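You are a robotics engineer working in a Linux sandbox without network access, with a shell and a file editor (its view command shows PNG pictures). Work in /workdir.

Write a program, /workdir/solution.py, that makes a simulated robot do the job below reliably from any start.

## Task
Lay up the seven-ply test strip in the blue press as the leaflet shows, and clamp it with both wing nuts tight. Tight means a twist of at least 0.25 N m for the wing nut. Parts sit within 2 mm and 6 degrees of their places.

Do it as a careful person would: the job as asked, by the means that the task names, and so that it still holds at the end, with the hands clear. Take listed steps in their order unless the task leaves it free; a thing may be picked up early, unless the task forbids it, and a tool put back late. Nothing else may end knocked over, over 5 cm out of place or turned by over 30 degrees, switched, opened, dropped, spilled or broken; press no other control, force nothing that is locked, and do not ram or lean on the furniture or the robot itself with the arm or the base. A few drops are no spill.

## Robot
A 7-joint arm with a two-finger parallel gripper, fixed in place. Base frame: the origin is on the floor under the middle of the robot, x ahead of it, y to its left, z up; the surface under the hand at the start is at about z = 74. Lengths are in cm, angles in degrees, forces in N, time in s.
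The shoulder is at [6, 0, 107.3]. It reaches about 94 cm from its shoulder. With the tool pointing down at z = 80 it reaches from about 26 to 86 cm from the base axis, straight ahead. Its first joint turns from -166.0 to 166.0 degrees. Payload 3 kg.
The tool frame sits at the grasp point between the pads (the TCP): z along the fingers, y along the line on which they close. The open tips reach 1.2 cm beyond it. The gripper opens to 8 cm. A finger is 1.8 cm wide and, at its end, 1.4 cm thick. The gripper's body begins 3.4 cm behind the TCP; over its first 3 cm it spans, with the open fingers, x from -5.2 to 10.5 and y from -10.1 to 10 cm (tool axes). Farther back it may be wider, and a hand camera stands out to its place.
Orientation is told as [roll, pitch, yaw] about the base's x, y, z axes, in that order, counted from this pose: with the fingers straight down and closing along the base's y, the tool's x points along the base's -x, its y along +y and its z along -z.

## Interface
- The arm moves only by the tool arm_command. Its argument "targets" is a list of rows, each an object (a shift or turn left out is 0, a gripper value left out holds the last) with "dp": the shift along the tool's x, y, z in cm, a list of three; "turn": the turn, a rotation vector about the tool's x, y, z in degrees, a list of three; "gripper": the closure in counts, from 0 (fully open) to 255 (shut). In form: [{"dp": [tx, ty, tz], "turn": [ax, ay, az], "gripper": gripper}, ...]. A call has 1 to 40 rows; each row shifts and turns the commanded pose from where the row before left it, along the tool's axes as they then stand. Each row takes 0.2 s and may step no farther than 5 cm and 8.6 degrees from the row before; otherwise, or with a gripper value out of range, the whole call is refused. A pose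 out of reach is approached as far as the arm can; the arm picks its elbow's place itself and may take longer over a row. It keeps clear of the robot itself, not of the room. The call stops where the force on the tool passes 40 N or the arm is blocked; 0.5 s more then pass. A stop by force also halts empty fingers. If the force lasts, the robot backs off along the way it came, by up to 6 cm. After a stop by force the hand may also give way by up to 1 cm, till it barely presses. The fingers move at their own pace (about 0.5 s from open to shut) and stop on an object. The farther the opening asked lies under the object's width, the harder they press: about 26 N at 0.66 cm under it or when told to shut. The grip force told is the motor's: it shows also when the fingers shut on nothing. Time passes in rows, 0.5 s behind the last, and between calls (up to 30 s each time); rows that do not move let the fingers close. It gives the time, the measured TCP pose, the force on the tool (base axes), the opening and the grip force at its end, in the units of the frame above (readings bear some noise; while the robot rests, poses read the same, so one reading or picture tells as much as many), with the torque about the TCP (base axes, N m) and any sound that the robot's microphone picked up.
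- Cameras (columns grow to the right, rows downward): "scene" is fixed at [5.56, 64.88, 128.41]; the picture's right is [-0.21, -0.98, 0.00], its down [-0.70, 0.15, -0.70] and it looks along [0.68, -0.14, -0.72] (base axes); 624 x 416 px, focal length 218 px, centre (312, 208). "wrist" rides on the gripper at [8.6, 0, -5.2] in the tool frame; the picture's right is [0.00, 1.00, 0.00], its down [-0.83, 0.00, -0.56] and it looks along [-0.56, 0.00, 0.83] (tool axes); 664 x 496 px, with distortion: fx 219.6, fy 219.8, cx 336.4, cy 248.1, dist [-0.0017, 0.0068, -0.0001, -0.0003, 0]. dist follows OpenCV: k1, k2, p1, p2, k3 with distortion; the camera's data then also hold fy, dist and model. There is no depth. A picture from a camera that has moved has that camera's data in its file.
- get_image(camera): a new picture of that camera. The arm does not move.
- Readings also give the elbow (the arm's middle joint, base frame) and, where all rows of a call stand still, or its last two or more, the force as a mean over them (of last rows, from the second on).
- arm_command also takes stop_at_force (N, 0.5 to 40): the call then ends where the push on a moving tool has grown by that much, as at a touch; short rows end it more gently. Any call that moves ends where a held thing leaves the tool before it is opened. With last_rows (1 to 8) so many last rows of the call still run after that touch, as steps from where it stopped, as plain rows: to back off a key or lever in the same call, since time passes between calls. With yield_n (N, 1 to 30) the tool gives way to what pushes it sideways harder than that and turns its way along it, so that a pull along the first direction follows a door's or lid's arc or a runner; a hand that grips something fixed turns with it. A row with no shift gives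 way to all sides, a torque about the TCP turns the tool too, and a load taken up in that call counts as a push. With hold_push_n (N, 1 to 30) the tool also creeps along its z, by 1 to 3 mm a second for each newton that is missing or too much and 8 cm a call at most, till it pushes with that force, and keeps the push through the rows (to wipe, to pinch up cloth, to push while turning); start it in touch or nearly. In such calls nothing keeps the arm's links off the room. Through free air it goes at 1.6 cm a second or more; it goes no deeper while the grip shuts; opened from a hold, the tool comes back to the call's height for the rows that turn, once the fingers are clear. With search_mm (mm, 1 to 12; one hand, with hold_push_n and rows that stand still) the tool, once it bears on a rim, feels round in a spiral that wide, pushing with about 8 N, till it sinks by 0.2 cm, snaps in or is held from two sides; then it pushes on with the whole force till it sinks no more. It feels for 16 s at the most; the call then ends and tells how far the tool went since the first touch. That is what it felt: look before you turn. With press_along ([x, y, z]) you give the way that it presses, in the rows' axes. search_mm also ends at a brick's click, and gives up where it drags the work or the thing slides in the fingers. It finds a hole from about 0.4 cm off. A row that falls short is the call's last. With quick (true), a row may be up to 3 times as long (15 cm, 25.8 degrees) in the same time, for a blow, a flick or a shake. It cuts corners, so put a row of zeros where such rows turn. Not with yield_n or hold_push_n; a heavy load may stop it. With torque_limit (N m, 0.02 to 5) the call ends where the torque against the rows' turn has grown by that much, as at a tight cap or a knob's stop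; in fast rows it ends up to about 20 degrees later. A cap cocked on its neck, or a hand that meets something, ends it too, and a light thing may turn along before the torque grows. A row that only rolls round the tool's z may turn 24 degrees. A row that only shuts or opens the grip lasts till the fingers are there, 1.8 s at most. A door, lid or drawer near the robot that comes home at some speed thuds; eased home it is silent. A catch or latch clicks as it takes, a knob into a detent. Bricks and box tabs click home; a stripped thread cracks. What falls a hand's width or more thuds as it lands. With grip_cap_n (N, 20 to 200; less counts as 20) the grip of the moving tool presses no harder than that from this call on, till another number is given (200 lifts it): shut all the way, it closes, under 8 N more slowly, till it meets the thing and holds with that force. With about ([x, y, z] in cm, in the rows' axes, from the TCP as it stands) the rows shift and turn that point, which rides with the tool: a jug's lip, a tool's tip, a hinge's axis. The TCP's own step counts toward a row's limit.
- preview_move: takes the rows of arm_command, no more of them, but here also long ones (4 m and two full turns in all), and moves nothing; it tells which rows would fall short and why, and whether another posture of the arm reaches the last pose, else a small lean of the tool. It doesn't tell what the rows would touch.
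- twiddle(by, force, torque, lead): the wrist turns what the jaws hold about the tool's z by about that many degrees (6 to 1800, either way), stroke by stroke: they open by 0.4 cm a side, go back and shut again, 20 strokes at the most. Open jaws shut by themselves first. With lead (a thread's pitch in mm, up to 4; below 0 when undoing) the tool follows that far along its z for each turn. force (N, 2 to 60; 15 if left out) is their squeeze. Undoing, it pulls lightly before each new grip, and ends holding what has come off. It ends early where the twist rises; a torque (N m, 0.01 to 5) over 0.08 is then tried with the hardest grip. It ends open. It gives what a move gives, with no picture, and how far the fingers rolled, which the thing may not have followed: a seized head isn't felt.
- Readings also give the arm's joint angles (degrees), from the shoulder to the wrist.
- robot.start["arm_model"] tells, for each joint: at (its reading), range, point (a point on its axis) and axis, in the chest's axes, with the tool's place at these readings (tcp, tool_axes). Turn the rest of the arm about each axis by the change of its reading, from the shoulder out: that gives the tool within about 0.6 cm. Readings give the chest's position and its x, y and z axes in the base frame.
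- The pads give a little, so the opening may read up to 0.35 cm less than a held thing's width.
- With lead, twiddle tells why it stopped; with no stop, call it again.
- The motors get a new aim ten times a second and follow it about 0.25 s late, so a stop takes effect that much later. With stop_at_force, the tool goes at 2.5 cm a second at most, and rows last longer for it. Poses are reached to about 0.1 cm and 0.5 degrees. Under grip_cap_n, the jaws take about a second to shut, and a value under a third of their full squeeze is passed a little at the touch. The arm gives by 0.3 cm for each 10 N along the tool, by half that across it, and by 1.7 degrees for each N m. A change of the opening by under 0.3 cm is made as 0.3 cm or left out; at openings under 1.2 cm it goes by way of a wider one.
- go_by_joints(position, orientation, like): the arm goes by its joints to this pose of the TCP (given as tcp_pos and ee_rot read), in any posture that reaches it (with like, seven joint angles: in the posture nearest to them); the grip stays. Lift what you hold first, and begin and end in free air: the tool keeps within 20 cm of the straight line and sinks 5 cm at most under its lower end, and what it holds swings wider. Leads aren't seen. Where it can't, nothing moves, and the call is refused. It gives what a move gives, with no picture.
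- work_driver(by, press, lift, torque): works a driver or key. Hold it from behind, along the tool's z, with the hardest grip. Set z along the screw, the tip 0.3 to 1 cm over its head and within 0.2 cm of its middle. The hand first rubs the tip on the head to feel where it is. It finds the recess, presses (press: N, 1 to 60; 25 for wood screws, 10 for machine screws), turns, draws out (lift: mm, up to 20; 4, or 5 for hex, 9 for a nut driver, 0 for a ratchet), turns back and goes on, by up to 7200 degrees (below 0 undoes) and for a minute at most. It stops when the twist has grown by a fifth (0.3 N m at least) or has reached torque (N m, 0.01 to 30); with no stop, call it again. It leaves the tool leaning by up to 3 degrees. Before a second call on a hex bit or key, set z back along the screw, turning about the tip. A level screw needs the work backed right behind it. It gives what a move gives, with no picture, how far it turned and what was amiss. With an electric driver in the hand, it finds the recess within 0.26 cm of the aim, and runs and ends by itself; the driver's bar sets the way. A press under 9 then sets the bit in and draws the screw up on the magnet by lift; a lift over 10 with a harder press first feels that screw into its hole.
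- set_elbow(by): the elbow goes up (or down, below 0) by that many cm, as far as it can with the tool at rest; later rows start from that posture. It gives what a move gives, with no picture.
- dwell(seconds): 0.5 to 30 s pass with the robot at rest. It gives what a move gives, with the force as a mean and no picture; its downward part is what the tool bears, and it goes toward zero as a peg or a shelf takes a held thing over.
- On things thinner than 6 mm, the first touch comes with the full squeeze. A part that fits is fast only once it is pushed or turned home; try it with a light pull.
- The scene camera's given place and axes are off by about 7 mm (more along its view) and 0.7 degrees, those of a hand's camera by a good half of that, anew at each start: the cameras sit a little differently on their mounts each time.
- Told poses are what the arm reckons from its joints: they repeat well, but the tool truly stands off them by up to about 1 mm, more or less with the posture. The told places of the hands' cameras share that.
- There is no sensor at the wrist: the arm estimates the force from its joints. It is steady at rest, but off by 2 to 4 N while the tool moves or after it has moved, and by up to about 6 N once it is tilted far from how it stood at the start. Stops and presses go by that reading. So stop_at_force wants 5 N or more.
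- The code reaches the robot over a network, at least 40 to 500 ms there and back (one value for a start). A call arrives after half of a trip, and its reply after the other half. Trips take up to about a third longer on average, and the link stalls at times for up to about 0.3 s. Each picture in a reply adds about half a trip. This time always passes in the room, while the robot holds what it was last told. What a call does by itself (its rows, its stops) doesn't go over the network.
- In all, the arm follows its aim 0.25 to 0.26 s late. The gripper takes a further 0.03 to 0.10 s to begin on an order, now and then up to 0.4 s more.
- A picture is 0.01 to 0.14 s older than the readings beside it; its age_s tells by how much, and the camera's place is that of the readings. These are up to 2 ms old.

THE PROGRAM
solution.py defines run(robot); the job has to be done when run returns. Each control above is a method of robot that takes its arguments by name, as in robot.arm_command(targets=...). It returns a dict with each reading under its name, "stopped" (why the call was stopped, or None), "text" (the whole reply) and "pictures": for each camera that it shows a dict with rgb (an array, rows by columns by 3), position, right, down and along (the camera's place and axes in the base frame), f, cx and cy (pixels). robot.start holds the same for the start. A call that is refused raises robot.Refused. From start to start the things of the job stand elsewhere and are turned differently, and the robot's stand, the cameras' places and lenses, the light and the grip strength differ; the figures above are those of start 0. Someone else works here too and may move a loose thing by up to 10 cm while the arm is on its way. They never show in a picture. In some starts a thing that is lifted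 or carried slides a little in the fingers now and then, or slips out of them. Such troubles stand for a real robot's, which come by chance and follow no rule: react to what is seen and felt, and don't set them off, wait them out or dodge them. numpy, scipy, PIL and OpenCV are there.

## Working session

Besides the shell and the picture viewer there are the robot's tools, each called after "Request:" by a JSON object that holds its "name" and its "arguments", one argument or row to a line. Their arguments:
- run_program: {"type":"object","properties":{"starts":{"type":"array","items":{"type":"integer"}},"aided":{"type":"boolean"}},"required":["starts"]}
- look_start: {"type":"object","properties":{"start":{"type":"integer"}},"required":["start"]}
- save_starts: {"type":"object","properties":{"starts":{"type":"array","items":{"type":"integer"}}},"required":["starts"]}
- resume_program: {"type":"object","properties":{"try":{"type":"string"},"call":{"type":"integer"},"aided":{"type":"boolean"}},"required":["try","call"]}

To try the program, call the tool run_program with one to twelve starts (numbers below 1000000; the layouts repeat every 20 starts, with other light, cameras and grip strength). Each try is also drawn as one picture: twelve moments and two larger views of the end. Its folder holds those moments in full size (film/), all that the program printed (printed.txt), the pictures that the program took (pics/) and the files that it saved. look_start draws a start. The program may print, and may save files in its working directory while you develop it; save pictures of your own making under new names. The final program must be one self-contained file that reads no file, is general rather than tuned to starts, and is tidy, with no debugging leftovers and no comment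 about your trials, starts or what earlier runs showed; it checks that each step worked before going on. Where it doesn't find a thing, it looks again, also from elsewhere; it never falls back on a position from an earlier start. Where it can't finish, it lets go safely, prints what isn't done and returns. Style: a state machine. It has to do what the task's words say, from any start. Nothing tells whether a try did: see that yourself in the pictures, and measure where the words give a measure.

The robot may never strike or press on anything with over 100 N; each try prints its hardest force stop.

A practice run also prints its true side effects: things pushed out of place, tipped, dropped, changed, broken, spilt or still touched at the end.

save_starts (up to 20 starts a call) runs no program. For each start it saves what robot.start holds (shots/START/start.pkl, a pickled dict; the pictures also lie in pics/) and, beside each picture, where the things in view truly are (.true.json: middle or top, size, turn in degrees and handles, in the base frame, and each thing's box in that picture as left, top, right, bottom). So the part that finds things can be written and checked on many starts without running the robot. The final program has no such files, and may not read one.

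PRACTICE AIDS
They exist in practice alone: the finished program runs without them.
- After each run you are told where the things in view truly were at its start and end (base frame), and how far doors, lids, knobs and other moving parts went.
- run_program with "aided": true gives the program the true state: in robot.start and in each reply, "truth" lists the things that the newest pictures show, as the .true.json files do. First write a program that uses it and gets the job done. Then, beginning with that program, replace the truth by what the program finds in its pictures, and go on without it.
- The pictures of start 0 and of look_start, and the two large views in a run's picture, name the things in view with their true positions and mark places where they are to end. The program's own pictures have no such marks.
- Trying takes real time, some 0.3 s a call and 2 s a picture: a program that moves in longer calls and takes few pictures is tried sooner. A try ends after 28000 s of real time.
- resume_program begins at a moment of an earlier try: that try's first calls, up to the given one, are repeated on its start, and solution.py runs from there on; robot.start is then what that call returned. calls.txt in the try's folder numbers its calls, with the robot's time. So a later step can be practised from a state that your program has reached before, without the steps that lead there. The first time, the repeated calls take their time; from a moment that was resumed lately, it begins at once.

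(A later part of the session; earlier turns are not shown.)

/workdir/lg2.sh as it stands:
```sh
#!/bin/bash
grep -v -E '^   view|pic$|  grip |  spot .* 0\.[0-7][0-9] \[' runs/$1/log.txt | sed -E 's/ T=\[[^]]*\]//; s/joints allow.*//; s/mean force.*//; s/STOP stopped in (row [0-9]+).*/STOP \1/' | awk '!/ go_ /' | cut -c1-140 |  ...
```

View /workdir/runs/072_start491/film.png

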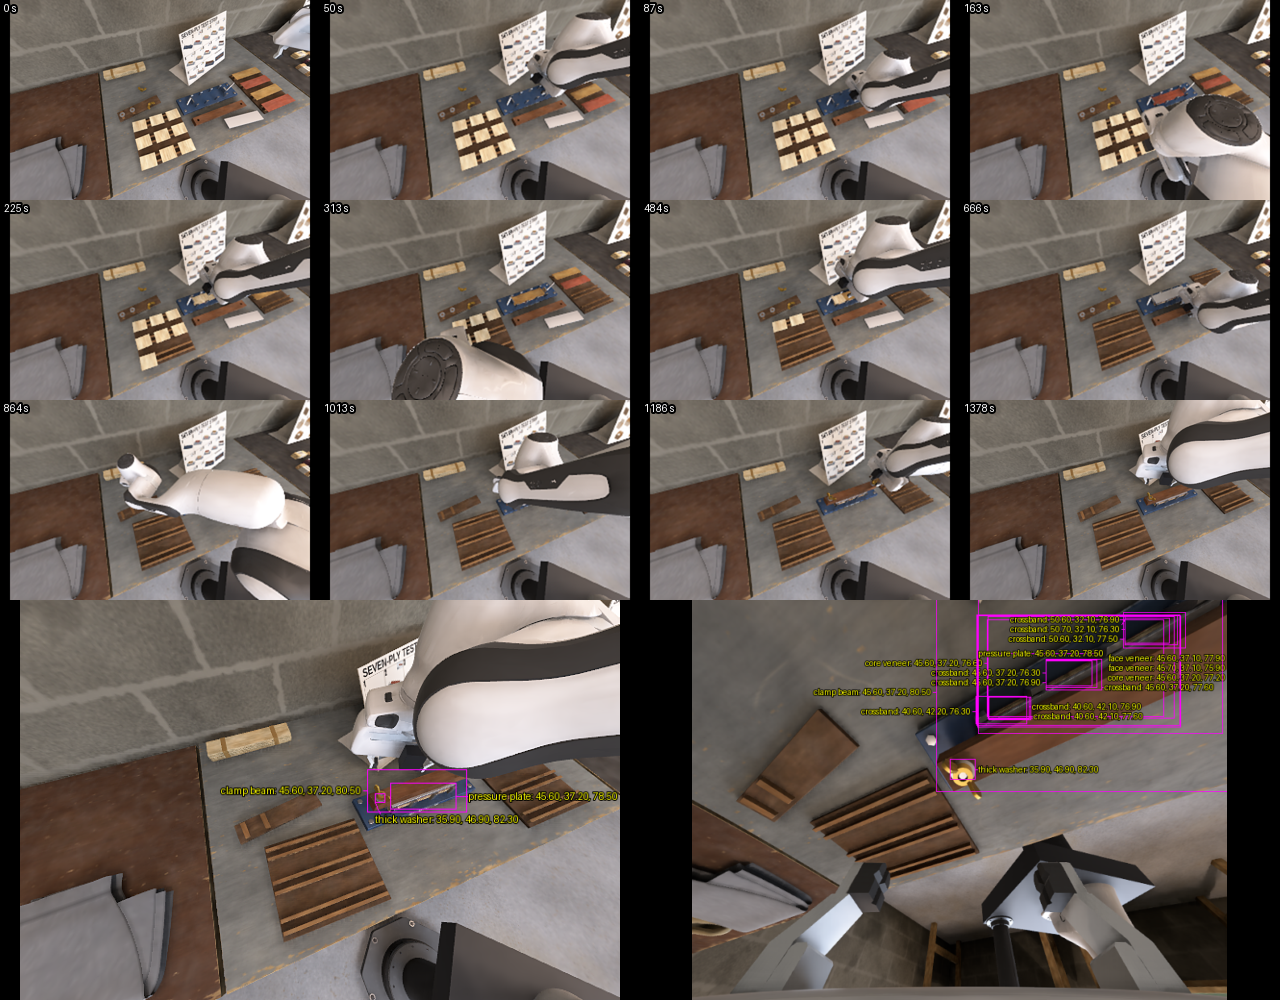

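```bash
cd /workdir; ls runs/072_start491 runs/072_start491/film; ls runs/072_start491/pics | tail -3; ls start0/pics; tail -3 runs/072_start491/calls.txt | cut -c1-200
```

```text
runs/072_start491:
calls.txt
film
film.png
pics
printed.txt
solution.py

runs/072_start491/film:
00_0s.png
01_50s.png
02_87s.png
03_163s.png
04_225s.png
05_313s.png
06_484s.png
07_666s.png
08_864s.png
09_1013s.png
10_1186s.png
11_1378s.png
612_wrist.png
619_wrist.json
619_wrist.png
000_scene.json
000_scene.png
000_wrist.json
000_wrist.png
732 1375.7 s arm_command
733 1377.1 s arm_command
734 1378.2 s arm_command
```

Request:
{"name": "run_program", "arguments": {
  "starts": [498,499,500,501,502,503,504,505,506,507,508]
}}

```text
start 498: the program ran to its end; ended at 1476 s after 725 calls; force stops 0; side effects: none; picture: runs/073_start498/film.png
truly, at the start (base frame, cm): face veneer middle [46.4, -26.8, 75.9], turned -95.0 degrees; crossband middle [35.4, 53.5, 76.0], turned -91.0 degrees; crossband middle [35.6, 44.3, 76.0], turned -88.0 degrees; crossband middle [35.9, 35.1, 76.0], turned -90.0 degrees; core veneer middle [54.6, -27.3, 75.9], turned -93.0 degrees; crossband middle [43.7, 53.7, 76.0], turned -86.0 degrees; crossband middle [43.9, 44.5, 76.0], turned -88.0 degrees; crossband middle [44.2, 35.3, 76.0], turned -88.0 degrees; core veneer middle [70.9, -28.6, 75.9], turned -94.0 degrees; crossband middle [52.0, 53.9, 76.0], turned -91.0 degrees; crossband middle [52.2, 44.7, 76.0], turned -90.0 degrees; crossband middle [52.5, 35.5, 76.0], turned -87.0 degrees; face veneer middle [62.8, -27.7, 75.9], turned -94.0 degrees; pressure plate middle [33.5, 6.8, 74.5], turned -87.0 degrees; clamp beam middle [42.6, 5.1, 75.5], turned -88.0 degrees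; thick washer middle [60.0, 58.4, 75.8], turned -88.0 degrees
truly, at the end (base frame, cm): pressure plate middle [53.6, 9.1, 78.5], turned -90.0 degrees; clamp beam middle [53.6, 9.0, 80.5], turned -90.0 degrees; thick washer middle [53.5, 22.8, 82.2], turned -118.0 degrees; wing nut middle [53.5, 22.8, 83.7], turned -39.0 degrees; wing nut middle [53.5, -4.8, 83.7], turned 108.0 degrees; wide stick board middle [43.9, 44.5, 74.9], turned -88.0 degrees; leaflet middle [82.5, 12.3, 87.3], turned -91.0 degrees; nut board middle [60.2, 48.4, 74.8], turned -88.0 degrees
Setback: the crossband 3 of ply 4 does not go in.
Done: the strip is clamped, with twists of 0.61 and 0.89 N m.

start 499: the program ran to its end; ended at 1534 s after 697 calls; force stops 0; side effects: none; picture: runs/073_start499/film.png
truly, at the start (base frame, cm): face veneer middle [69.1, -6.8, 75.9], turned -24.0 degrees; crossband middle [3.6, 52.5, 76.0], turned -49.0 degrees; crossband middle [10.0, 45.9, 76.0], turned -46.0 degrees; crossband middle [16.4, 39.3, 76.0], turned -47.0 degrees; core veneer middle [72.3, 0.8, 75.9], turned -23.0 degrees; crossband middle [9.6, 58.3, 76.0], turned -44.0 degrees; crossband middle [16.0, 51.7, 76.0], turned -46.0 degrees; crossband middle [22.4, 45.0, 76.0], turned -46.0 degrees; core veneer middle [78.9, 15.8, 75.9], turned -24.0 degrees; crossband middle [15.6, 64.0, 76.0], turned -49.0 degrees; crossband middle [22.0, 57.4, 76.0], turned -48.0 degrees; crossband middle [28.3, 50.8, 76.0], turned -44.0 degrees; face veneer middle [75.3, 8.4, 75.9], turned -24.0 degrees; pressure plate middle [35.4, 19.5, 74.5], turned -39.0 degrees; clamp beam middle [39.8, 27.2, 75.5], turned -44.0 degrees; thick washer middle [23.2, 70.4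, 75.8], turned -44.0 degrees
truly, at the end (base frame, cm): pressure plate middle [49.2, 33.6, 78.5], turned -45.0 degrees; clamp beam middle [49.2, 33.6, 80.5], turned -45.0 degrees; thick washer middle [39.4, 43.4, 82.2], turned -59.0 degrees; wing nut middle [58.9, 23.8, 83.7], turned 39.0 degrees; wing nut middle [39.4, 43.3, 83.7], turned -164.0 degrees; leaflet middle [65.0, 54.0, 87.3], turned -43.0 degrees; nut board middle [30.3, 63.4, 74.8], turned -44.0 degrees; wide stick board middle [16.0, 51.7, 74.9], turned -46.0 degrees
Done: the strip is clamped, with twists of 0.62 and 0.62 N m.

start 500: the program ran to its end; ended at 1455 s after 750 calls; force stops 0; side effects: none; picture: runs/073_start500/film.png
truly, at the start (base frame, cm): face veneer middle [66.5, -4.2, 75.9], turned -51.0 degrees; crossband middle [10.2, 50.8, 76.0], turned -43.0 degrees; crossband middle [17.2, 44.8, 76.0], turned -41.0 degrees; crossband middle [24.2, 38.8, 76.0], turned -42.0 degrees; core veneer middle [72.7, 1.2, 75.9], turned -49.0 degrees; crossband middle [15.7, 57.1, 76.0], turned -38.0 degrees; crossband middle [22.6, 51.1, 76.0], turned -40.0 degrees; crossband middle [29.6, 45.0, 76.0], turned -41.0 degrees; core veneer middle [85.3, 11.7, 75.9], turned -50.0 degrees; crossband middle [21.1, 63.4, 76.0], turned -43.0 degrees; crossband middle [28.1, 57.3, 76.0], turned -42.0 degrees; crossband middle [35.0, 51.3, 76.0], turned -39.0 degrees; face veneer middle [78.8, 6.6, 75.9], turned -50.0 degrees; pressure plate middle [42.3, 21.0, 74.5], turned -39.0 degrees; clamp beam middle [45.4, 28.3, 75.5], turned -45.0 degrees; thick washer middle [28.2, 73.4, 75.8], turned -33.0 degrees
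truly, at the end (base frame, cm): crossband middle [56.1, 33.7, 76.3], turned -45.0 degrees; core veneer middle [56.2, 33.6, 76.6], turned -45.0 degrees; crossband middle [56.1, 33.6, 76.9], turned -45.0 degrees; crossband middle [51.2, 38.6, 76.9], turned -45.0 degrees; crossband middle [56.2, 33.6, 77.6], turned -45.0 degrees; crossband middle [51.2, 38.6, 77.6], turned -45.0 degrees; pressure plate middle [56.2, 33.6, 78.5], turned -45.0 degrees; clamp beam middle [56.2, 33.6, 80.5], turned -45.0 degrees; thick washer middle [46.4, 43.3, 82.2], turned -48.0 degrees; wing nut middle [66.0, 23.8, 83.7], turned 127.0 degrees; wing nut middle [46.5, 43.3, 83.7], turned -44.0 degrees; wide stick board middle [22.6, 51.1, 74.9], turned -41.0 degrees; nut board middle [36.5, 68.0, 74.8], turned -33.0 degrees; leaflet middle [83.3, 48.6, 87.3], turned -42.0 degrees
Setback: the move was stopped: stopped in row 6: the held thing left the tool; the commanded pose is now the measured one.
Done: the strip is clamped, with twists of 0.83 and 0.71 N m.

start 501: the program ran to its end; ended at 1444 s after 748 calls; force stops 0; side effects: none; picture: runs/073_start501/film.png
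truly, at the start (base frame, cm): face veneer middle [66.9, -2.8, 75.9], turned -34.0 degrees; crossband middle [6.0, 58.8, 76.0], turned -52.0 degrees; crossband middle [12.0, 51.8, 76.0], turned -50.0 degrees; crossband middle [18.0, 44.8, 76.0], turned -51.0 degrees; core veneer middle [71.3, 4.1, 75.9], turned -32.0 degrees; crossband middle [12.4, 64.2, 76.0], turned -47.0 degrees; crossband middle [18.3, 57.2, 76.0], turned -49.0 degrees; crossband middle [24.3, 50.2, 76.0], turned -49.0 degrees; core veneer middle [80.3, 17.8, 75.9], turned -33.0 degrees; crossband middle [18.7, 69.6, 76.0], turned -52.0 degrees; crossband middle [24.6, 62.6, 76.0], turned -51.0 degrees; crossband middle [30.6, 55.6, 76.0], turned -48.0 degrees; face veneer middle [75.6, 11.1, 75.9], turned -33.0 degrees; pressure plate middle [40.2, 23.2, 74.5], turned -44.0 degrees; clamp beam middle [45.9, 29.2, 75.5], turned -50.0 degrees; thick washer middle [25.3, 76.9, 75.8], turned -44.0 degrees
truly, at the end (base frame, cm): face veneer middle [52.7, 37.2, 75.9], turned -45.0 degrees; core veneer middle [52.7, 37.1, 76.6], turned -45.0 degrees; crossband middle [57.7, 32.1, 76.3], turned 135.0 degrees; core veneer middle [52.7, 37.2, 77.2], turned -45.0 degrees; crossband middle [57.7, 32.1, 77.5], turned 135.0 degrees; crossband middle [57.7, 32.2, 76.9], turned 135.0 degrees; face veneer middle [52.7, 37.2, 77.9], turned -45.0 degrees; pressure plate middle [52.7, 37.2, 78.5], turned -45.0 degrees; clamp beam middle [52.7, 37.2, 80.5], turned -45.0 degrees; thick washer middle [62.5, 27.4, 82.2], turned -90.0 degrees; thick washer middle [43.0, 46.9, 82.3], turned -59.0 degrees; wing nut middle [42.9, 46.9, 83.8], turned 55.0 degrees; wing nut middle [62.4, 27.4, 83.7], turned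 52.0 degrees; leaflet middle [74.7, 50.5, 87.3], turned -46.0 degrees; long stick board middle [73.6, 7.5, 74.9], turned -33.0 degrees
Done: the strip is clamped, with twists of 0.56 and 0.69 N m.

start 502: the program ran to its end; ended at 1590 s after 773 calls; force stops 0; side effects: none; picture: runs/073_start502/film.png
truly, at the start (base frame, cm): face veneer middle [66.1, 3.9, 75.9], turned -49.0 degrees; crossband middle [9.0, 53.5, 76.0], turned -48.0 degrees; crossband middle [15.4, 47.0, 76.0], turned -45.0 degrees; crossband middle [21.9, 40.4, 76.0], turned -46.0 degrees; core veneer middle [72.1, 9.5, 75.9], turned -47.0 degrees; crossband middle [14.9, 59.3, 76.0], turned -43.0 degrees; crossband middle [21.3, 52.8, 76.0], turned -45.0 degrees; crossband middle [27.8, 46.3, 76.0], turned -45.0 degrees; core veneer middle [84.3, 20.4, 75.9], turned -48.0 degrees; crossband middle [20.7, 65.2, 76.0], turned -48.0 degrees; crossband middle [27.2, 58.7, 76.0], turned -47.0 degrees; crossband middle [33.7, 52.1, 76.0], turned -44.0 degrees; face veneer middle [78.0, 15.1, 75.9], turned -48.0 degrees; pressure plate middle [37.8, 25.7, 74.5], turned -48.0 degrees; clamp beam middle [47.1, 28.0, 75.5], turned -39.0 degrees; wing nut middle [46.5, 63.6, 75.0], turned 124.0 degrees
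truly, at the end (base frame, cm): face veneer middle [52.7, 37.2, 75.9], turned -45.0 degrees; crossband middle [47.7, 42.1, 76.9], turned -45.0 degrees; crossband middle [52.6, 37.2, 76.3], turned -45.0 degrees; crossband middle [47.7, 42.1, 76.3], turned -45.0 degrees; crossband middle [52.6, 37.2, 76.9], turned -45.0 degrees; core veneer middle [52.7, 37.2, 77.2], turned -45.0 degrees; crossband middle [52.6, 37.2, 77.6], turned -45.0 degrees; face veneer middle [52.6, 37.1, 77.9], turned -45.0 degrees; pressure plate middle [52.7, 37.2, 78.5], turned -45.0 degrees; clamp beam middle [52.7, 37.2, 80.5], turned -45.0 degrees; thick washer middle [42.9, 46.9, 82.2], turned -65.0 degrees; wing nut middle [62.4, 27.4, 83.7], turned 141.0 degrees; wing nut middle [42.9, 46.9, 83.7], turned -47.0 degrees; wide stick board middle [21.3, 52.8, 74.9], turned -45.0 degrees; nut board middle [29.4, 68.7, 74.8], turned -46.0 degrees; leaflet middle [77.1, 55.1, 87.3], turned -42.0 degrees
Done: the strip is clamped, with twists of 0.59 and 0.86 N m.

start 503: the program ran to its end; ended at 1718 s after 864 calls; force stops 0; side effects: none; picture: runs/073_start503/film.png
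truly, at the start (base frame, cm): face veneer middle [42.3, -40.4, 75.9], turned -86.0 degrees; crossband middle [37.4, 39.7, 76.0], turned -90.0 degrees; crossband middle [37.7, 30.6, 76.0], turned -88.0 degrees; crossband middle [38.1, 21.4, 76.0], turned -89.0 degrees; core veneer middle [50.4, -39.5, 75.9], turned -84.0 degrees; crossband middle [45.7, 40.0, 76.0], turned -86.0 degrees; crossband middle [46.0, 30.9, 76.0], turned -87.0 degrees; crossband middle [46.4, 21.7, 76.0], turned -88.0 degrees; core veneer middle [66.8, -38.1, 75.9], turned -85.0 degrees; crossband middle [54.0, 40.3, 76.0], turned -90.0 degrees; crossband middle [54.3, 31.1, 76.0], turned -89.0 degrees; crossband middle [54.6, 22.0, 76.0], turned -86.0 degrees; face veneer middle [58.6, -38.6, 75.9], turned -85.0 degrees; pressure plate middle [41.3, 1.5, 74.5], turned -90.0 degrees; clamp beam middle [49.2, -2.4, 75.5], turned -89.0 degrees; thick washer middle [77.3, 39.3, 75.8], turned -84.0 degrees
truly, at the end (base frame, cm): face veneer middle [58.6, -6.1, 75.9], turned -90.0 degrees; crossband middle [58.6, 1.1, 77.6], turned -90.0 degrees; core veneer middle [58.5, -6.1, 77.2], turned -90.0 degrees; face veneer middle [58.5, -6.0, 77.9], turned -90.0 degrees; pressure plate middle [58.5, -6.0, 78.5], turned -90.0 degrees; clamp beam middle [58.5, -6.1, 80.5], turned -90.0 degrees; thick washer middle [58.5, 7.8, 82.2], turned -117.0 degrees; wing nut middle [58.5, -19.8, 83.7], turned 157.0 degrees; wing nut middle [58.5, 7.8, 83.7], turned 160.0 degrees; leaflet middle [85.9, -7.5, 87.3], turned -79.0 degrees; wide stick board middle [46.0, 30.9, 74.9], turned -88.0 degrees; nut board middle [78.3, 29.3, 74.8], turned -84.0 degrees
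Setback: the wing nut is not where it was.
Setback: the washer 1 does not go over the stud.
Setback: the washer 1 does not go over the stud.
Setback: the washer 1 does not lie right.
Setback: no washer can be taken.
Done: the strip is clamped, with twists of 0.57 and 0.72 N m.

start 504: the program ran to its end; ended at 1580 s after 799 calls; force stops 0; side effects: none; picture: runs/073_start504/film.png
truly, at the start (base frame, cm): face veneer middle [66.5, 7.9, 75.9], turned -62.0 degrees; crossband middle [11.0, 62.1, 76.0], turned -51.0 degrees; crossband middle [17.1, 55.2, 76.0], turned -49.0 degrees; crossband middle [23.2, 48.3, 76.0], turned -50.0 degrees; core veneer middle [73.6, 12.0, 75.9], turned -60.0 degrees; crossband middle [17.3, 67.6, 76.0], turned -46.0 degrees; crossband middle [23.3, 60.7, 76.0], turned -48.0 degrees; crossband middle [29.4, 53.7, 76.0], turned -49.0 degrees; core veneer middle [88.0, 20.0, 75.9], turned -61.0 degrees; crossband middle [23.5, 73.1, 76.0], turned -51.0 degrees; crossband middle [29.6, 66.1, 76.0], turned -50.0 degrees; crossband middle [35.6, 59.2, 76.0], turned -47.0 degrees; face veneer middle [80.7, 16.2, 75.9], turned -61.0 degrees; pressure plate middle [36.3, 33.4, 74.5], turned -41.0 degrees; clamp beam middle [49.0, 33.1, 75.5], turned -51.0 degrees; thick washer middle [29.9, 82.2, 75.8], turned -40.0 degrees
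truly, at the end (base frame, cm): face veneer middle [56.2, 40.7, 75.9], turned -45.0 degrees; face veneer middle [56.3, 40.6, 77.9], turned -45.0 degrees; pressure plate middle [56.3, 40.6, 78.5], turned -45.0 degrees; clamp beam middle [56.3, 40.7, 80.5], turned -45.0 degrees; thick washer middle [46.5, 50.4, 82.2], turned -50.0 degrees; wing nut middle [46.5, 50.4, 83.7], turned -161.0 degrees; wide stick board middle [23.3, 60.7, 74.9], turned -49.0 degrees; nut board middle [37.5, 75.7, 74.8], turned -40.0 degrees; leaflet middle [77.4, 62.0, 87.3], turned -46.0 degrees
Setback: the clamp beam is not where it was.
Done: the strip is clamped, with twists of 0.59 and 0.55 N m.

start 505: the program ran to its end; ended at 1625 s after 710 calls; force stops 0; side effects: none; picture: runs/073_start505/film.png
truly, at the start (base frame, cm): face veneer middle [41.6, -32.9, 75.9], turned -74.0 degrees; crossband middle [33.8, 57.6, 76.0], turned -91.0 degrees; crossband middle [34.1, 48.4, 76.0], turned -89.0 degrees; crossband middle [34.3, 39.2, 76.0], turned -90.0 degrees; core veneer middle [49.4, -30.4, 75.9], turned -72.0 degrees; crossband middle [42.1, 57.8, 76.0], turned -86.0 degrees; crossband middle [42.4, 48.6, 76.0], turned -88.0 degrees; crossband middle [42.6, 39.4, 76.0], turned -88.0 degrees; core veneer middle [65.1, -25.7, 75.9], turned -73.0 degrees; crossband middle [50.4, 58.0, 76.0], turned -91.0 degrees; crossband middle [50.7, 48.8, 76.0], turned -90.0 degrees; crossband middle [50.9, 39.6, 76.0], turned -87.0 degrees; face veneer middle [57.2, -27.8, 75.9], turned -73.0 degrees; pressure plate middle [34.0, 3.0, 74.5], turned -98.0 degrees; clamp beam middle [43.3, 8.5, 75.5], turned -88.0 degrees; thick washer middle [62.4,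 58.7, 75.8], turned -93.0 degrees
truly, at the end (base frame, cm): crossband middle [53.5, 16.1, 76.3], turned -90.0 degrees; core veneer middle [53.5, 9.1, 76.6], turned -90.0 degrees; crossband middle [53.5, 9.1, 77.5], turned -90.0 degrees; core veneer middle [53.5, 9.1, 77.2], turned -90.0 degrees; crossband middle [53.5, 16.1, 77.5], turned -90.0 degrees; face veneer middle [53.5, 9.1, 77.9], turned -90.0 degrees; pressure plate middle [53.6, 9.1, 78.5], turned -90.0 degrees; clamp beam middle [53.5, 9.1, 80.5], turned -90.0 degrees; thick washer middle [53.5, 22.8, 82.2], turned -119.0 degrees; wing nut middle [53.5, 22.8, 83.7], turned -76.0 degrees; wing nut middle [53.5, -4.8, 83.7], turned 104.0 degrees; leaflet middle [83.7, 9.9, 87.3], turned -99.0 degrees; nut board middle [61.9, 48.8, 74.8], turned -93.0 degrees; wide stick board middle [42.4, 48.6, 74.9], turned -88.0 degrees
Done: the strip is clamped, with twists of 0.59 and 0.93 N m.

start 506: the program ran to its end; ended at 1485 s after 798 calls; force stops 0; side effects: none; picture: runs/073_start506/film.png
truly, at the start (base frame, cm): face veneer middle [58.2, 3.5, 75.9], turned -71.0 degrees; crossband middle [-1.4, 59.3, 76.0], turned -52.0 degrees; crossband middle [4.6, 52.4, 76.0], turned -49.0 degrees; crossband middle [10.7, 45.4, 76.0], turned -50.0 degrees; core veneer middle [65.9, 6.4, 75.9], turned -69.0 degrees; crossband middle [4.9, 64.7, 76.0], turned -47.0 degrees; crossband middle [10.9, 57.8, 76.0], turned -48.0 degrees; crossband middle [16.9, 50.8, 76.0], turned -49.0 degrees; core veneer middle [81.3, 12.0, 75.9], turned -70.0 degrees; crossband middle [11.2, 70.2, 76.0], turned -51.0 degrees; crossband middle [17.2, 63.2, 76.0], turned -51.0 degrees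; crossband middle [23.2, 56.3, 76.0], turned -47.0 degrees; face veneer middle [73.5, 9.4, 75.9], turned -70.0 degrees; pressure plate middle [27.8, 27.4, 74.5], turned -48.0 degrees; clamp beam middle [39.9, 27.4, 75.5], turned -40.0 degrees; thick washer middle [25.8, 74.9, 75.8], turned -48.0 degrees
truly, at the end (base frame, cm): face veneer middle [45.6, 37.2, 75.9], turned -45.0 degrees; crossband middle [45.5, 37.2, 76.9], turned -45.0 degrees; crossband middle [45.5, 37.2, 76.3], turned -45.0 degrees; crossband middle [40.6, 42.2, 76.3], turned -45.0 degrees; core veneer middle [45.7, 37.1, 76.6], turned -45.0 degrees; crossband middle [40.6, 42.2, 77.6], turned -45.0 degrees; crossband middle [40.6, 42.1, 76.9], turned -45.0 degrees; crossband middle [50.6, 32.1, 76.3], turned 135.0 degrees; core veneer middle [45.6, 37.1, 77.2], turned -45.0 degrees; crossband middle [50.6, 32.1, 77.5], turned 135.0 degrees; crossband middle [45.6, 37.2, 77.6], turned -45.0 degrees; crossband middle [50.6, 32.1, 76.9], turned 135.0 degrees; face veneer middle [45.6, 37.2, 77.9], turned -45.0 degrees; pressure plate middle [45.6, 37.1, 78.5], turned -45.0 degrees; clamp beam middle [45.7, 37.1, 80.5], turned -45.0 degrees; thick washer middle [35.8, 46.8, 82.3], turned -42.0 degrees
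Setback: the clamp beam has been moved.
Setback: the move was stopped: stopped in row 6: the held thing left the tool; the commanded pose is now the measured one.
Setback: the move was stopped: stopped in row 5: the held thing left the tool; the commanded pose is now the measured one.
Done: the strip is clamped, with twists of 0.64 and 0.61 N m.

start 507: the program ran to its end; ended at 1484 s after 777 calls; force stops 0; side effects: none; picture: runs/073_start507/film.png
truly, at the start (base frame, cm): face veneer middle [66.7, 2.0, 75.9], turned -38.0 degrees; crossband middle [2.1, 56.8, 76.0], turned -52.0 degrees; crossband middle [8.0, 49.7, 76.0], turned -50.0 degrees; crossband middle [14.0, 42.7, 76.0], turned -51.0 degrees; core veneer middle [71.6, 8.6, 75.9], turned -37.0 degrees; crossband middle [8.4, 62.1, 76.0], turned -47.0 degrees; crossband middle [14.3, 55.1, 76.0], turned -49.0 degrees; crossband middle [20.3, 48.1, 76.0], turned -50.0 degrees; core veneer middle [81.6, 21.6, 75.9], turned -38.0 degrees; crossband middle [14.7, 67.5, 76.0], turned -52.0 degrees; crossband middle [20.7, 60.5, 76.0], turned -51.0 degrees; crossband middle [26.6, 53.5, 76.0], turned -48.0 degrees; face veneer middle [76.4, 15.2, 75.9], turned -38.0 degrees; pressure plate middle [36.4, 18.2, 74.5], turned -42.0 degrees; clamp beam middle [35.8, 31.7, 75.5], turned -46.0 degrees; thick washer middle [22.6, 75.7, 75.8], turned -52.0 degrees
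truly, at the end (base frame, cm): face veneer middle [45.7, 37.2, 75.9], turned -45.0 degrees; crossband middle [40.6, 42.2, 76.9], turned -45.0 degrees; crossband middle [45.6, 37.2, 76.3], turned -45.0 degrees; crossband middle [40.6, 42.2, 76.3], turned -45.0 degrees; core veneer middle [45.6, 37.1, 76.6], turned -45.0 degrees; crossband middle [40.6, 42.2, 77.6], turned -45.0 degrees; crossband middle [45.6, 37.2, 76.9], turned -45.0 degrees; core veneer middle [45.6, 37.2, 77.2], turned -45.0 degrees; crossband middle [45.5, 37.2, 77.6], turned -45.0 degrees; crossband middle [50.7, 32.2, 76.9], turned -45.0 degrees; face veneer middle [45.6, 37.2, 77.9], turned -45.0 degrees; pressure plate middle [45.6, 37.2, 78.5], turned -45.0 degrees; clamp beam middle [45.6, 37.2, 80.5], turned -45.0 degrees; thick washer middle [35.8, 46.9, 82.2], turned -65.0 degrees; wing nut middle [35.9, 46.9, 83.7], turned 53.0 degrees; wide stick board middle [14.3, 55.1, 74.9], turned -50.0 degrees
Setback: the wing nut is not where it was.
Done: the strip is clamped, with twists of 0.65 and 0.59 N m.

start 508: the program ran to its end; ended at 1556 s after 832 calls; force stops 0; side effects: none; picture: runs/073_start508/film.png
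truly, at the start (base frame, cm): face veneer middle [48.3, 11.8, 75.9], turned -57.0 degrees; crossband middle [-4.2, 60.2, 76.0], turned -45.0 degrees; crossband middle [2.6, 54.0, 76.0], turned -43.0 degrees; crossband middle [9.4, 47.7, 76.0], turned -44.0 degrees; core veneer middle [55.0, 16.5, 75.9], turned -55.0 degrees; crossband middle [1.4, 66.3, 76.0], turned -40.0 degrees; crossband middle [8.2, 60.1, 76.0], turned -42.0 degrees; crossband middle [15.0, 53.9, 76.0], turned -42.0 degrees; core veneer middle [68.7, 25.5, 75.9], turned -56.0 degrees; crossband middle [7.0, 72.4, 76.0], turned -45.0 degrees; crossband middle [13.8, 66.2, 76.0], turned -44.0 degrees; crossband middle [20.6, 60.0, 76.0], turned -41.0 degrees; face veneer middle [61.7, 21.2, 75.9], turned -56.0 degrees; pressure plate middle [25.4, 31.2, 74.5], turned 139.0 degrees; clamp beam middle [30.1, 36.4, 75.5], turned -44.0 degrees; thick washer middle [13.6, 79.5, 75.8], turned -46.0 degrees
truly, at the end (base frame, cm): face veneer middle [38.6, 44.2, 75.9], turned -45.0 degrees; crossband middle [33.5, 49.2, 76.9], turned -45.0 degrees; crossband middle [33.6, 49.2, 76.3], turned -45.0 degrees; core veneer middle [38.6, 44.2, 76.6], turned -45.0 degrees; crossband middle [33.5, 49.2, 77.5], turned -45.0 degrees; crossband middle [38.5, 44.3, 76.9], turned -45.0 degrees; core veneer middle [38.6, 44.2, 77.2], turned -45.0 degrees; crossband middle [38.5, 44.3, 77.5], turned -45.0 degrees; face veneer middle [38.5, 44.2, 77.9], turned -45.0 degrees; pressure plate middle [38.6, 44.2, 78.5], turned 135.0 degrees; clamp beam middle [38.6, 44.1, 80.5], turned -45.0 degrees; thick washer middle [48.3, 34.5, 82.2], turned -50.0 degrees; thick washer middle [28.8, 54.0, 82.2], turned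 -61.0 degrees; wing nut middle [28.8, 54.0, 84.6], turned -105.0 degrees; wing nut middle [26.8, 46.8, 74.8], turned 141.0 degrees; wide stick board middle [8.2, 60.1, 74.9], turned -42.0 degrees
Setback: the move was stopped: stopped in row 4: the held thing left the tool; the commanded pose is now the measured one.
Setback: the move was stopped: the held thing left the tool; the commanded pose is now the measured one.
Setback: the move was stopped: the held thing left the tool; the commanded pose is now the measured one.
Setback: no wing nut can be taken.
Setback: no wing nut can be taken.
Setback: no wing nut can be taken.
Setback: no wing nut can be taken.
Setback: no wing nut can be taken.
Setback: no wing nut can be taken.
Setback: no wing nut can be taken.
Setback: no wing nut can be taken.
Setback: no wing nut can be taken.
Setback: no wing nut can be taken.
Setback: no wing nut can be taken.
Setback: no wing nut can be taken.
Setback: no wing nut can be taken.
Setback: no wing nut can be taken.
Setback: no wing nut can be taken.
Not done: wing nut 2, tightening the nuts.
```

View /workdir/runs/073_start508/film.png

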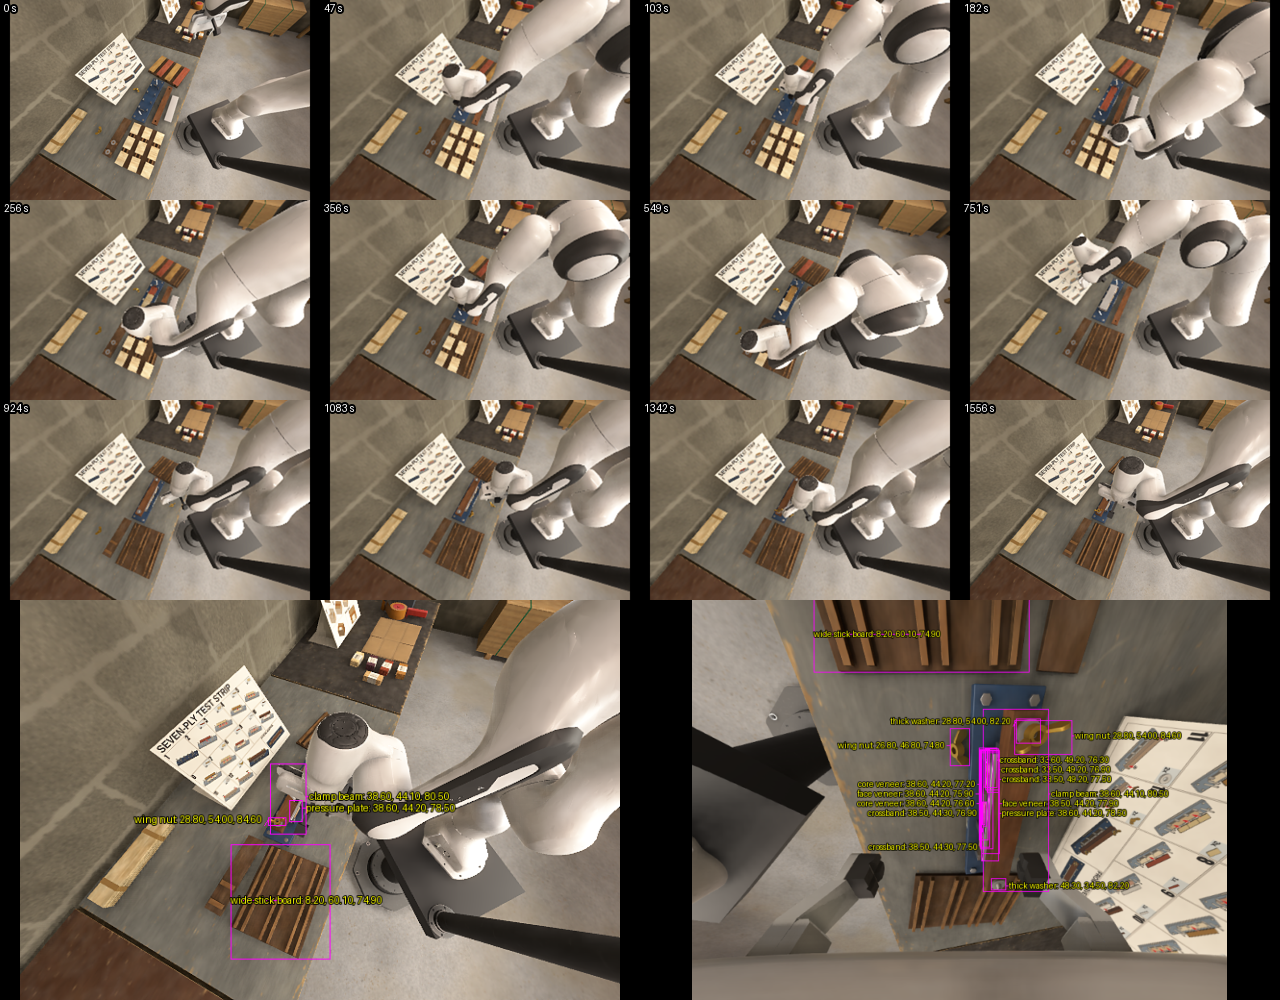

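```bash
cd /workdir; cat src/z_debug.py; sed -n 246,304p src/e_plan.py; cat build.py; ls runs/073_start508/pics | tail -8
```

```text
# ---- development harness
import pickle as _pk, base64 as _b64, zlib as _zl, traceback as _tb, time as _tm
np.set_printoptions(precision=2, suppress=True, linewidth=200)
_LOG = []
def _w(*a):
    with open('log.txt', 'a') as f: print(*a, file=f)
class _Spy:
    def __init__(s, r): s.r, s.n, s.start, s.Refused, s.t = r, 0, r.start, r.Refused, 0
    def __getattr__(s, k):
        f = getattr(s.r, k)
        def g(**kw):
            try: o = f(**kw)
            except s.Refused as e:
                _w('   #%d %s REFUSED %s' % (s.n + 1, k, e)); raise
            s.n += 1
            if k == 'get_image': _w('   #%d pic' % s.n)
            elif 'tcp_pos' in o:
                s.t = o['time_s']
                _w('   #%d %s t=%.0f p=%s r=%s F=%s T=%s w=%.2f g=%.0f %s %s' % (s.n, k[:3], o['time_s'], o['tcp_pos'], o['ee_rot'], o['wrist_force'], o['wrist_torque'], o['gripper_width'], o['grasp_force'], ('STOP ' + str(o['stopped'])) if o['stopped'] else '',
                   ' | '.join(l for l in o['text'].split('\n') if l.split(':')[0] not in ('time_s', 'tcp_pos', 'ee_rot', 'wrist_force', 'wrist_torque', 'gripper_width', 'grasp_force', 'joint angles', 'elbow', 'chest position', 'chest axes'))))
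            return o
        return g
def _save(self, state):
    d = {k: v for k, v in self.__dict__.items() if k not in ('robot', 'arm', 'views', 'planner')}
    a = {k: v for k, v in self.arm.__dict__.items() if k not in ('robot', 'reply')}
    import io
    class P(_pk.Pickler):
        def persistent_id(s, o):
            for k, v in (globals().items() if isinstance(o, (Kind, type)) else ()):
                if o is v and k[0] != '_': return k
    b = io.BytesIO(); P(b).dump((d, a, state.__name__))
    _LOG.append((self.robot.n, state.__name__, len(self.bench.laid), b.getvalue()))
    _pk.dump(_LOG, open('states.pkl', 'wb'))
def _restore(job, blob):
    import io
    class U(_pk.Unpickler):
        def persistent_load(s, k): return globals()[k]
    d, a, name = U(io.BytesIO(blob)).load()
    job.__dict__.update(d); job.arm.__dict__.update(a); job.planner.bench = job.bench; return name
def _mark(self, state):
    _w('== %s [%d laid] after call %d t=%.0f cpu=%.0f' % (state.__name__, len(self.bench.laid), self.robot.n, self.robot.t, _tm.process_time()))
    _save(self, state)
Job.mark = _mark
def log(*a):
    _w(' ', *a)
    if a[0] == 'TROUBLE': _TR.append(str(a[1])[:60])
_TR = []
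STOP = False
_look = Arm.look
def _look2(self):
    v = _look(self); _w('   view', self.robot.n, np.round(self.tool[:3].ravel(), 4).tolist(), self.opening); return v
Arm.look = _look2
_RESUME = None
_EXTRA = None
def run(robot):
    spy = _Spy(robot)
    try:
        if _RESUME:
            spy.n = _RESUME[0]; spy.start = dict(robot.start)
            for k, v in _RESUME[2].items(): spy.start.setdefault(k, v)
        job = Job(spy)
        if _RESUME:
            name = _restore(job, _zl.decompress(_b64.b64decode(_RESUME[1])))
            if _EXTRA: _EXTRA(job)
            else: job.resume = getattr(job, name); job.run()
        else: job.run()
        print('laid', len(job.bench.laid), 't', spy.t, _TR)
    except Exception as e:
        _w(_tb.format_exc()); print('EXC', repr(e), 'laid', len(job.bench.laid), 't', spy.t)

    def sliding(self, part, step, least):
        """The best slide after which a flat part that lies far off, tipped or hemmed in is easier to take, or None."""
        start, best = part.pose, None
        ways = () if part.kind is NUT else apply(turn(z=heading(start[:3, 0])), circle(12))
        ends = [(apart(start, end) / 2 + tilt(end) / 3, end) for way in ways for end in self.course(part, way)]
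        for effort, end in sorted(ends, key=lambda option: option[0]):
            part.pose = end
            grip, cost = self.best_grip(part, step, least=least - effort)
            part.pose = start
            slide = grip and self.pressing(part, end)
            if slide:
                best, least = slide, cost + effort
        return best

    def route(self, start, goal, obstacles, load, depth=4):
        """Postures between which the arm can go by its joints without touching anything; None if none are found."""
        arm = self.arm

        def room(joints):
            tool = arm.forward(joints)[0]
            return min(obstacles.room(tool, arm.opening), obstacles.gap(apply(tool, load)),
                       obstacles.gap(arm.forearm(joints), FOREARM - 1))

        count = int(abs(goal - start).max() / 6 + abs(goal - start)[0] / 2) + 2
        path = np.linspace(start, goal, count)
        places = np.array([arm.forward(joints)[0][:3, 3] for joints in path])
        lowest = places[[0, -1], 2].min()
        needed = min(1.2, min(room(start), room(goal)) - 0.15)
        sag, bow = lowest - places[:, 2].min(), norm(places[count // 2] - places[[0, -1]].mean(0))
        if sag < 3 and bow < 17 and all(room(joints) > needed for joints in path[1:-1]):
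            return [goal]
        halfway = (start + goal) / 2
        middle = arm.forward(halfway)[0]
        outward = middle[:2, 3] - arm.shoulder[:2]
        for inward, up in ((0, 0), (0, 3), (-5, 2), (5, 2), (10, 3), (16, 5), (24, 8)) if depth else ():
            via = hover(shift(*(-inward * outward / norm(outward))) @ middle, max(lowest, CRUISE) + up)
            joints = arm.solve(via, halfway)
            if joints is not None and room(joints) > 3.5:
                first = self.route(start, joints, obstacles, load, depth - 1)
                second = first and self.route(joints, goal, obstacles, load, depth - 1)
                return second and first + second
        return None

    def way(self, goal, obstacles, load):
        """A route from where the arm is, if need be one that begins and ends with a rise; None if there is none."""
        arm = self.arm
        route = self.route(arm.joints, goal, obstacles, load)
        for lift in (4, 9, 16):
            ends = [arm.solve(shift(z=lift) @ arm.forward(joints)[0], joints) for joints in (arm.joints, goal)]
            if not route and all(end is not None for end in ends):
                high = self.route(*ends, obstacles, load)
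                route = high and ends[:1] + high + [goal]
        raised = arm.joints - (0, 0, 0, 30, 0, 0, 0)  # an elbow that has swung aside comes back with the forearm raised
        if not route and raised[3] > 40 and self.route(arm.joints, raised, obstacles, load, 0):
            high = self.route(raised, goal, obstacles, load)
            route = high and [raised] + high
        return route

"""build.py dev [RUNDIR CALL [extra.py]] | final"""
import sys,glob,pickle,base64,zlib,re
core=''.join(open(f).read() for f in sorted(glob.glob('/workdir/src/[a-y]_*.py')))
if sys.argv[1]=='final':
    out=''.join(l for l in core.splitlines(True) if not l.rstrip().endswith('#D'))
else:
    out=core+open('/workdir/src/z_debug.py').read()
    if len(sys.argv)>3:
        r=glob.glob('/workdir/runs/'+sys.argv[2]+'*')[0]; n=int(sys.argv[3])
        S=pickle.load(open(glob.glob(r+'/**/states.pkl',recursive=True)[0],'rb')); s=[x for x in S if x[0]==n][-1 if len(sys.argv)>4 else 0]; print(r,s[:3])
        st=pickle.load(open('/workdir/shots/0/start.pkl','rb'))
        out+='_RESUME=(%d,%r,%r)\n'%(n,base64.b64encode(zlib.compress(s[3])),{k:st[k] for k in ('arm_model','chest position')})
        if len(sys.argv)>4: out+=open(sys.argv[4]).read()+'\n_EXTRA=extra\n'
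open('/workdir/solution.py','w').write(out); compile(out,'s','exec')
880_wrist.json
880_wrist.png
883_wrist.json
883_wrist.png
885_wrist.json
885_wrist.png
888_wrist.json
888_wrist.png
```

```bash
cd /workdir && python build.py dev
```

```text
(no output)
```

Request:
{"name": "run_program", "arguments": {
  "starts": [508]
}}

```text
start 508: the program ran to its end; ended at 1616 s after 606 calls; force stops 0; side effects: press band on the floor; picture: runs/074_start508/film.png
truly, at the start (base frame, cm): face veneer middle [48.3, 11.8, 75.9], turned -57.0 degrees; crossband middle [-4.2, 60.2, 76.0], turned -45.0 degrees; crossband middle [2.6, 54.0, 76.0], turned -43.0 degrees; crossband middle [9.4, 47.7, 76.0], turned -44.0 degrees; core veneer middle [55.0, 16.5, 75.9], turned -55.0 degrees; crossband middle [1.4, 66.3, 76.0], turned -40.0 degrees; crossband middle [8.2, 60.1, 76.0], turned -42.0 degrees; crossband middle [15.0, 53.9, 76.0], turned -42.0 degrees; core veneer middle [68.7, 25.5, 75.9], turned -56.0 degrees; crossband middle [7.0, 72.4, 76.0], turned -45.0 degrees; crossband middle [13.8, 66.2, 76.0], turned -44.0 degrees; crossband middle [20.6, 60.0, 76.0], turned -41.0 degrees; face veneer middle [61.7, 21.2, 75.9], turned -56.0 degrees; pressure plate middle [25.4, 31.2, 74.5], turned 139.0 degrees; clamp beam middle [30.1, 36.4, 75.5], turned -44.0 degrees; thick washer middle [13.6, 79.5, 75.8], turned -46.0 degrees
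truly, at the end (base frame, cm): face veneer middle [38.5, 44.2, 75.9], turned -45.0 degrees; crossband middle [-14.0, 50.4, 0.2], turned -45.0 degrees; crossband middle [38.5, 44.3, 76.3], turned -45.0 degrees; crossband middle [33.5, 49.2, 76.3], turned -45.0 degrees; core veneer middle [38.5, 44.2, 76.6], turned -45.0 degrees; crossband middle [43.5, 39.2, 76.9], turned 135.0 degrees; crossband middle [33.5, 49.2, 76.9], turned -45.0 degrees; crossband middle [43.6, 39.2, 76.3], turned 135.0 degrees; core veneer middle [38.5, 44.2, 77.2], turned -45.0 degrees; crossband middle [38.5, 44.3, 77.6], turned -45.0 degrees; crossband middle [33.5, 49.2, 77.6], turned -45.0 degrees; crossband middle [38.5, 44.3, 76.9], turned -45.0 degrees; face veneer middle [61.7, 21.2, 75.9], turned -56.0 degrees; pressure plate middle [25.4, 31.2, 74.5], turned 139.0 degrees; clamp beam middle [30.1, 36.4, 75.5], turned -44.0 degrees; thick washer middle [13.6, 79.5, 75.8], turned -46.0 degrees
Setback: the move was stopped: the held thing left the tool; the commanded pose is now the measured one.
Setback: the crossband is not where it was.
Setback: no crossband can be taken.
Setback: the crossband is not where it was.
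Setback: the crossband is not where it was.
Setback: the crossband is not where it was.
Setback: the crossband is not where it was.
Setback: no crossband can be taken.
Setback: no crossband can be taken.
Setback: the crossband is not where it was.
Setback: the crossband is not where it was.
Setback: the crossband is not where it was.
Setback: something is in the way of the fingers.
Setback: no crossband can be taken.
Setback: the crossband is not where it was.
Setback: the crossband is not where it was.
Not done: crossband 3 of ply 6, face veneer of ply 7, pressure plate, clamp beam, washer 1, washer 2, wing nut 1, wing nut 2, tightening the nuts.
laid 11 t 1615.6 ['the move was stopped: the held thing left the tool; the comm', 'the crossband is not where it was', 'no crossband can be taken', 'the crossband is not where it was', 'the crossband is not where it was', 'the crossband is not where it was', 'the crossband is not where it was', 'no crossband can be taken', 'no crossband can be taken', 'the crossband is not where it was', 'the crossband is not where it was', 'the crossband is not where it was', 'something is in the way of the fingers', 'no crossband can be taken', 'the crossband is not where it was', 'the crossband is not where it was']
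```

```bash
cd /workdir && cp final_072.py solution.py && n=$(grep -n -m1 'TROUBLE' runs/074_start508/log.txt | cut -d: -f1); sed -n "$((n-22)),$((n+12))p" runs/074_start508/log.txt | grep -v -E '^   view' | sed -E 's/ T=\[[^]]*\]//; s/joints allow.*//; s/mean force[^|]*//' | cut -c1-190; grep -E '^== ' runs/074_start508/log.txt | awk 'NR%8==0' | tail -22
```

```text
   #160 arm t=330 p=[38.49, 44.17, 77.94] r=[0.2, -0.1, 135.0] F=[-0.8, 0.0, 3.5] w=0.00 g=29 STOP stopped in row 17: the force on the tool changed by as much as was asked; the commanded pos
  sound -0.04
   #161 arm t=332 p=[38.46, 44.14, 87.6] r=[0.1, -0.1, 135.0] F=[-0.7, 0.1, 0.8] w=0.00 g=28  
== tick_off [4 laid] after call 161 t=332 cpu=77
== choose [5 laid] after call 161 t=332 cpu=77
  grip crossband 0.02 (array([ -4.29,  60.09,  76.48,   0.  ,   0.01, 135.19]), 6.6)
== approach [5 laid] after call 161 t=332 cpu=77
   #162 go_ t=335 p=[-4.36, 60.11, 87.61] r=[0.1, 0.0, 134.9] F=[1.1, -1.0, 1.4] w=0.00 g=29  
   #163 arm t=336 p=[-4.28, 60.03, 87.61] r=[0.2, -0.1, 134.9] F=[0.5, 0.9, 0.7] w=6.58 g=0  | 
   #164 pic
  locate [ -4.31  60.03  76.23   0.     0.01 135.19] 1.0 [(15, 1.0), (21, 1.0), (0, 0), (21, 1.0), (0, 0)]
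   #165 arm t=338 p=[-4.36, 60.05, 80.03] r=[0.2, 0.0, 135.0] F=[-0.2, 1.0, 0.8] w=6.58 g=0  
   #166 pic
  locate [ -4.36  60.07  76.15  -0.88   0.05 135.11] 1.0 [(30, 1.0), (42, 1.0), (0, 0), (42, 1.0), (0, 0)]
== grasp [5 laid] after call 166 t=338 cpu=77
   #167 arm t=341 p=[-4.32, 60.08, 76.48] r=[0.2, 0.0, 134.9] F=[-0.3, 0.6, 1.9] w=6.58 g=0  
   #168 arm t=343 p=[-4.32, 60.08, 76.5] r=[0.2, -0.1, 135.0] F=[-0.2, 0.6, 1.9] w=5.08 g=41  | 
   #169 arm t=344 p=[-4.35, 59.98, 87.58] r=[0.2, 0.0, 134.9] F=[1.1, -0.3, 0.9] w=5.08 g=41  
== carry [5 laid] after call 169 t=344 cpu=77
   #170 go_ t=346 p=[-4.36, 60.01, 87.6] r=[0.2, 0.0, 134.9] F=[0.8, -0.2, 1.3] w=0.00 g=24 STOP the held thing left the tool; the commanded pose is now the measured one stopped: the held th
  TROUBLE the move was stopped: the held thing left the tool; the commanded pose is now the measured one
== recover [5 laid] after call 170 t=346 cpu=77
   #171 dwe t=347 p=[-4.36, 60.01, 87.6] r=[0.2, 0.0, 134.9] F=[0.9, -0.1, 1.2] w=0.00 g=25  | heard: thud, thud
== search [5 laid] after call 171 t=347 cpu=77
   #172 arm t=348 p=[-4.36, 60.01, 87.6] r=[0.2, 0.0, 134.9] F=[0.9, -0.1, 1.2] w=8.01 g=0  | 
   #173 go_ t=351 p=[-4.39, 60.0, 92.03] r=[0.2, -0.1, 49.8] F=[0.1, 0.3, 1.0] w=8.01 g=0  
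   #174 pic
   #175 go_ t=354 p=[-4.36, 60.0, 92.04] r=[0.0, -0.3, 129.7] F=[0.5, 0.3, 1.5] w=8.01 g=0  
   #176 pic
   #177 go_ t=357 p=[-4.35, 59.99, 92.01] r=[0.1, -0.2, -150.3] F=[0.6, -0.5, 0.9] w=8.01 g=0  
   #178 pic
== grasp [0 laid] after call 54 t=138 cpu=72
== grasp [1 laid] after call 76 t=176 cpu=73
== approach [2 laid] after call 94 t=210 cpu=74
== choose [3 laid] after call 117 t=251 cpu=74
== tick_off [3 laid] after call 141 t=294 cpu=75
== tick_off [4 laid] after call 161 t=332 cpu=77
== approach [5 laid] after call 211 t=466 cpu=139
== butt [5 laid] after call 268 t=650 cpu=218
== lay [6 laid] after call 289 t=688 cpu=220
== carry [7 laid] after call 312 t=730 cpu=221
== grasp [8 laid] after call 333 t=770 cpu=223
== grasp [9 laid] after call 354 t=806 cpu=224
== approach [10 laid] after call 375 t=842 cpu=226
== choose [11 laid] after call 398 t=883 cpu=227
== choose [11 laid] after call 446 t=1074 cpu=414
== choose [11 laid] after call 468 t=1146 cpu=453
== choose [11 laid] after call 494 t=1233 cpu=492
== recover [11 laid] after call 533 t=1385 cpu=574
== recover [11 laid] after call 555 t=1448 cpu=609
== recover [11 laid] after call 582 t=1511 cpu=829
== give_up [11 laid] after call 604 t=1613 cpu=861
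```

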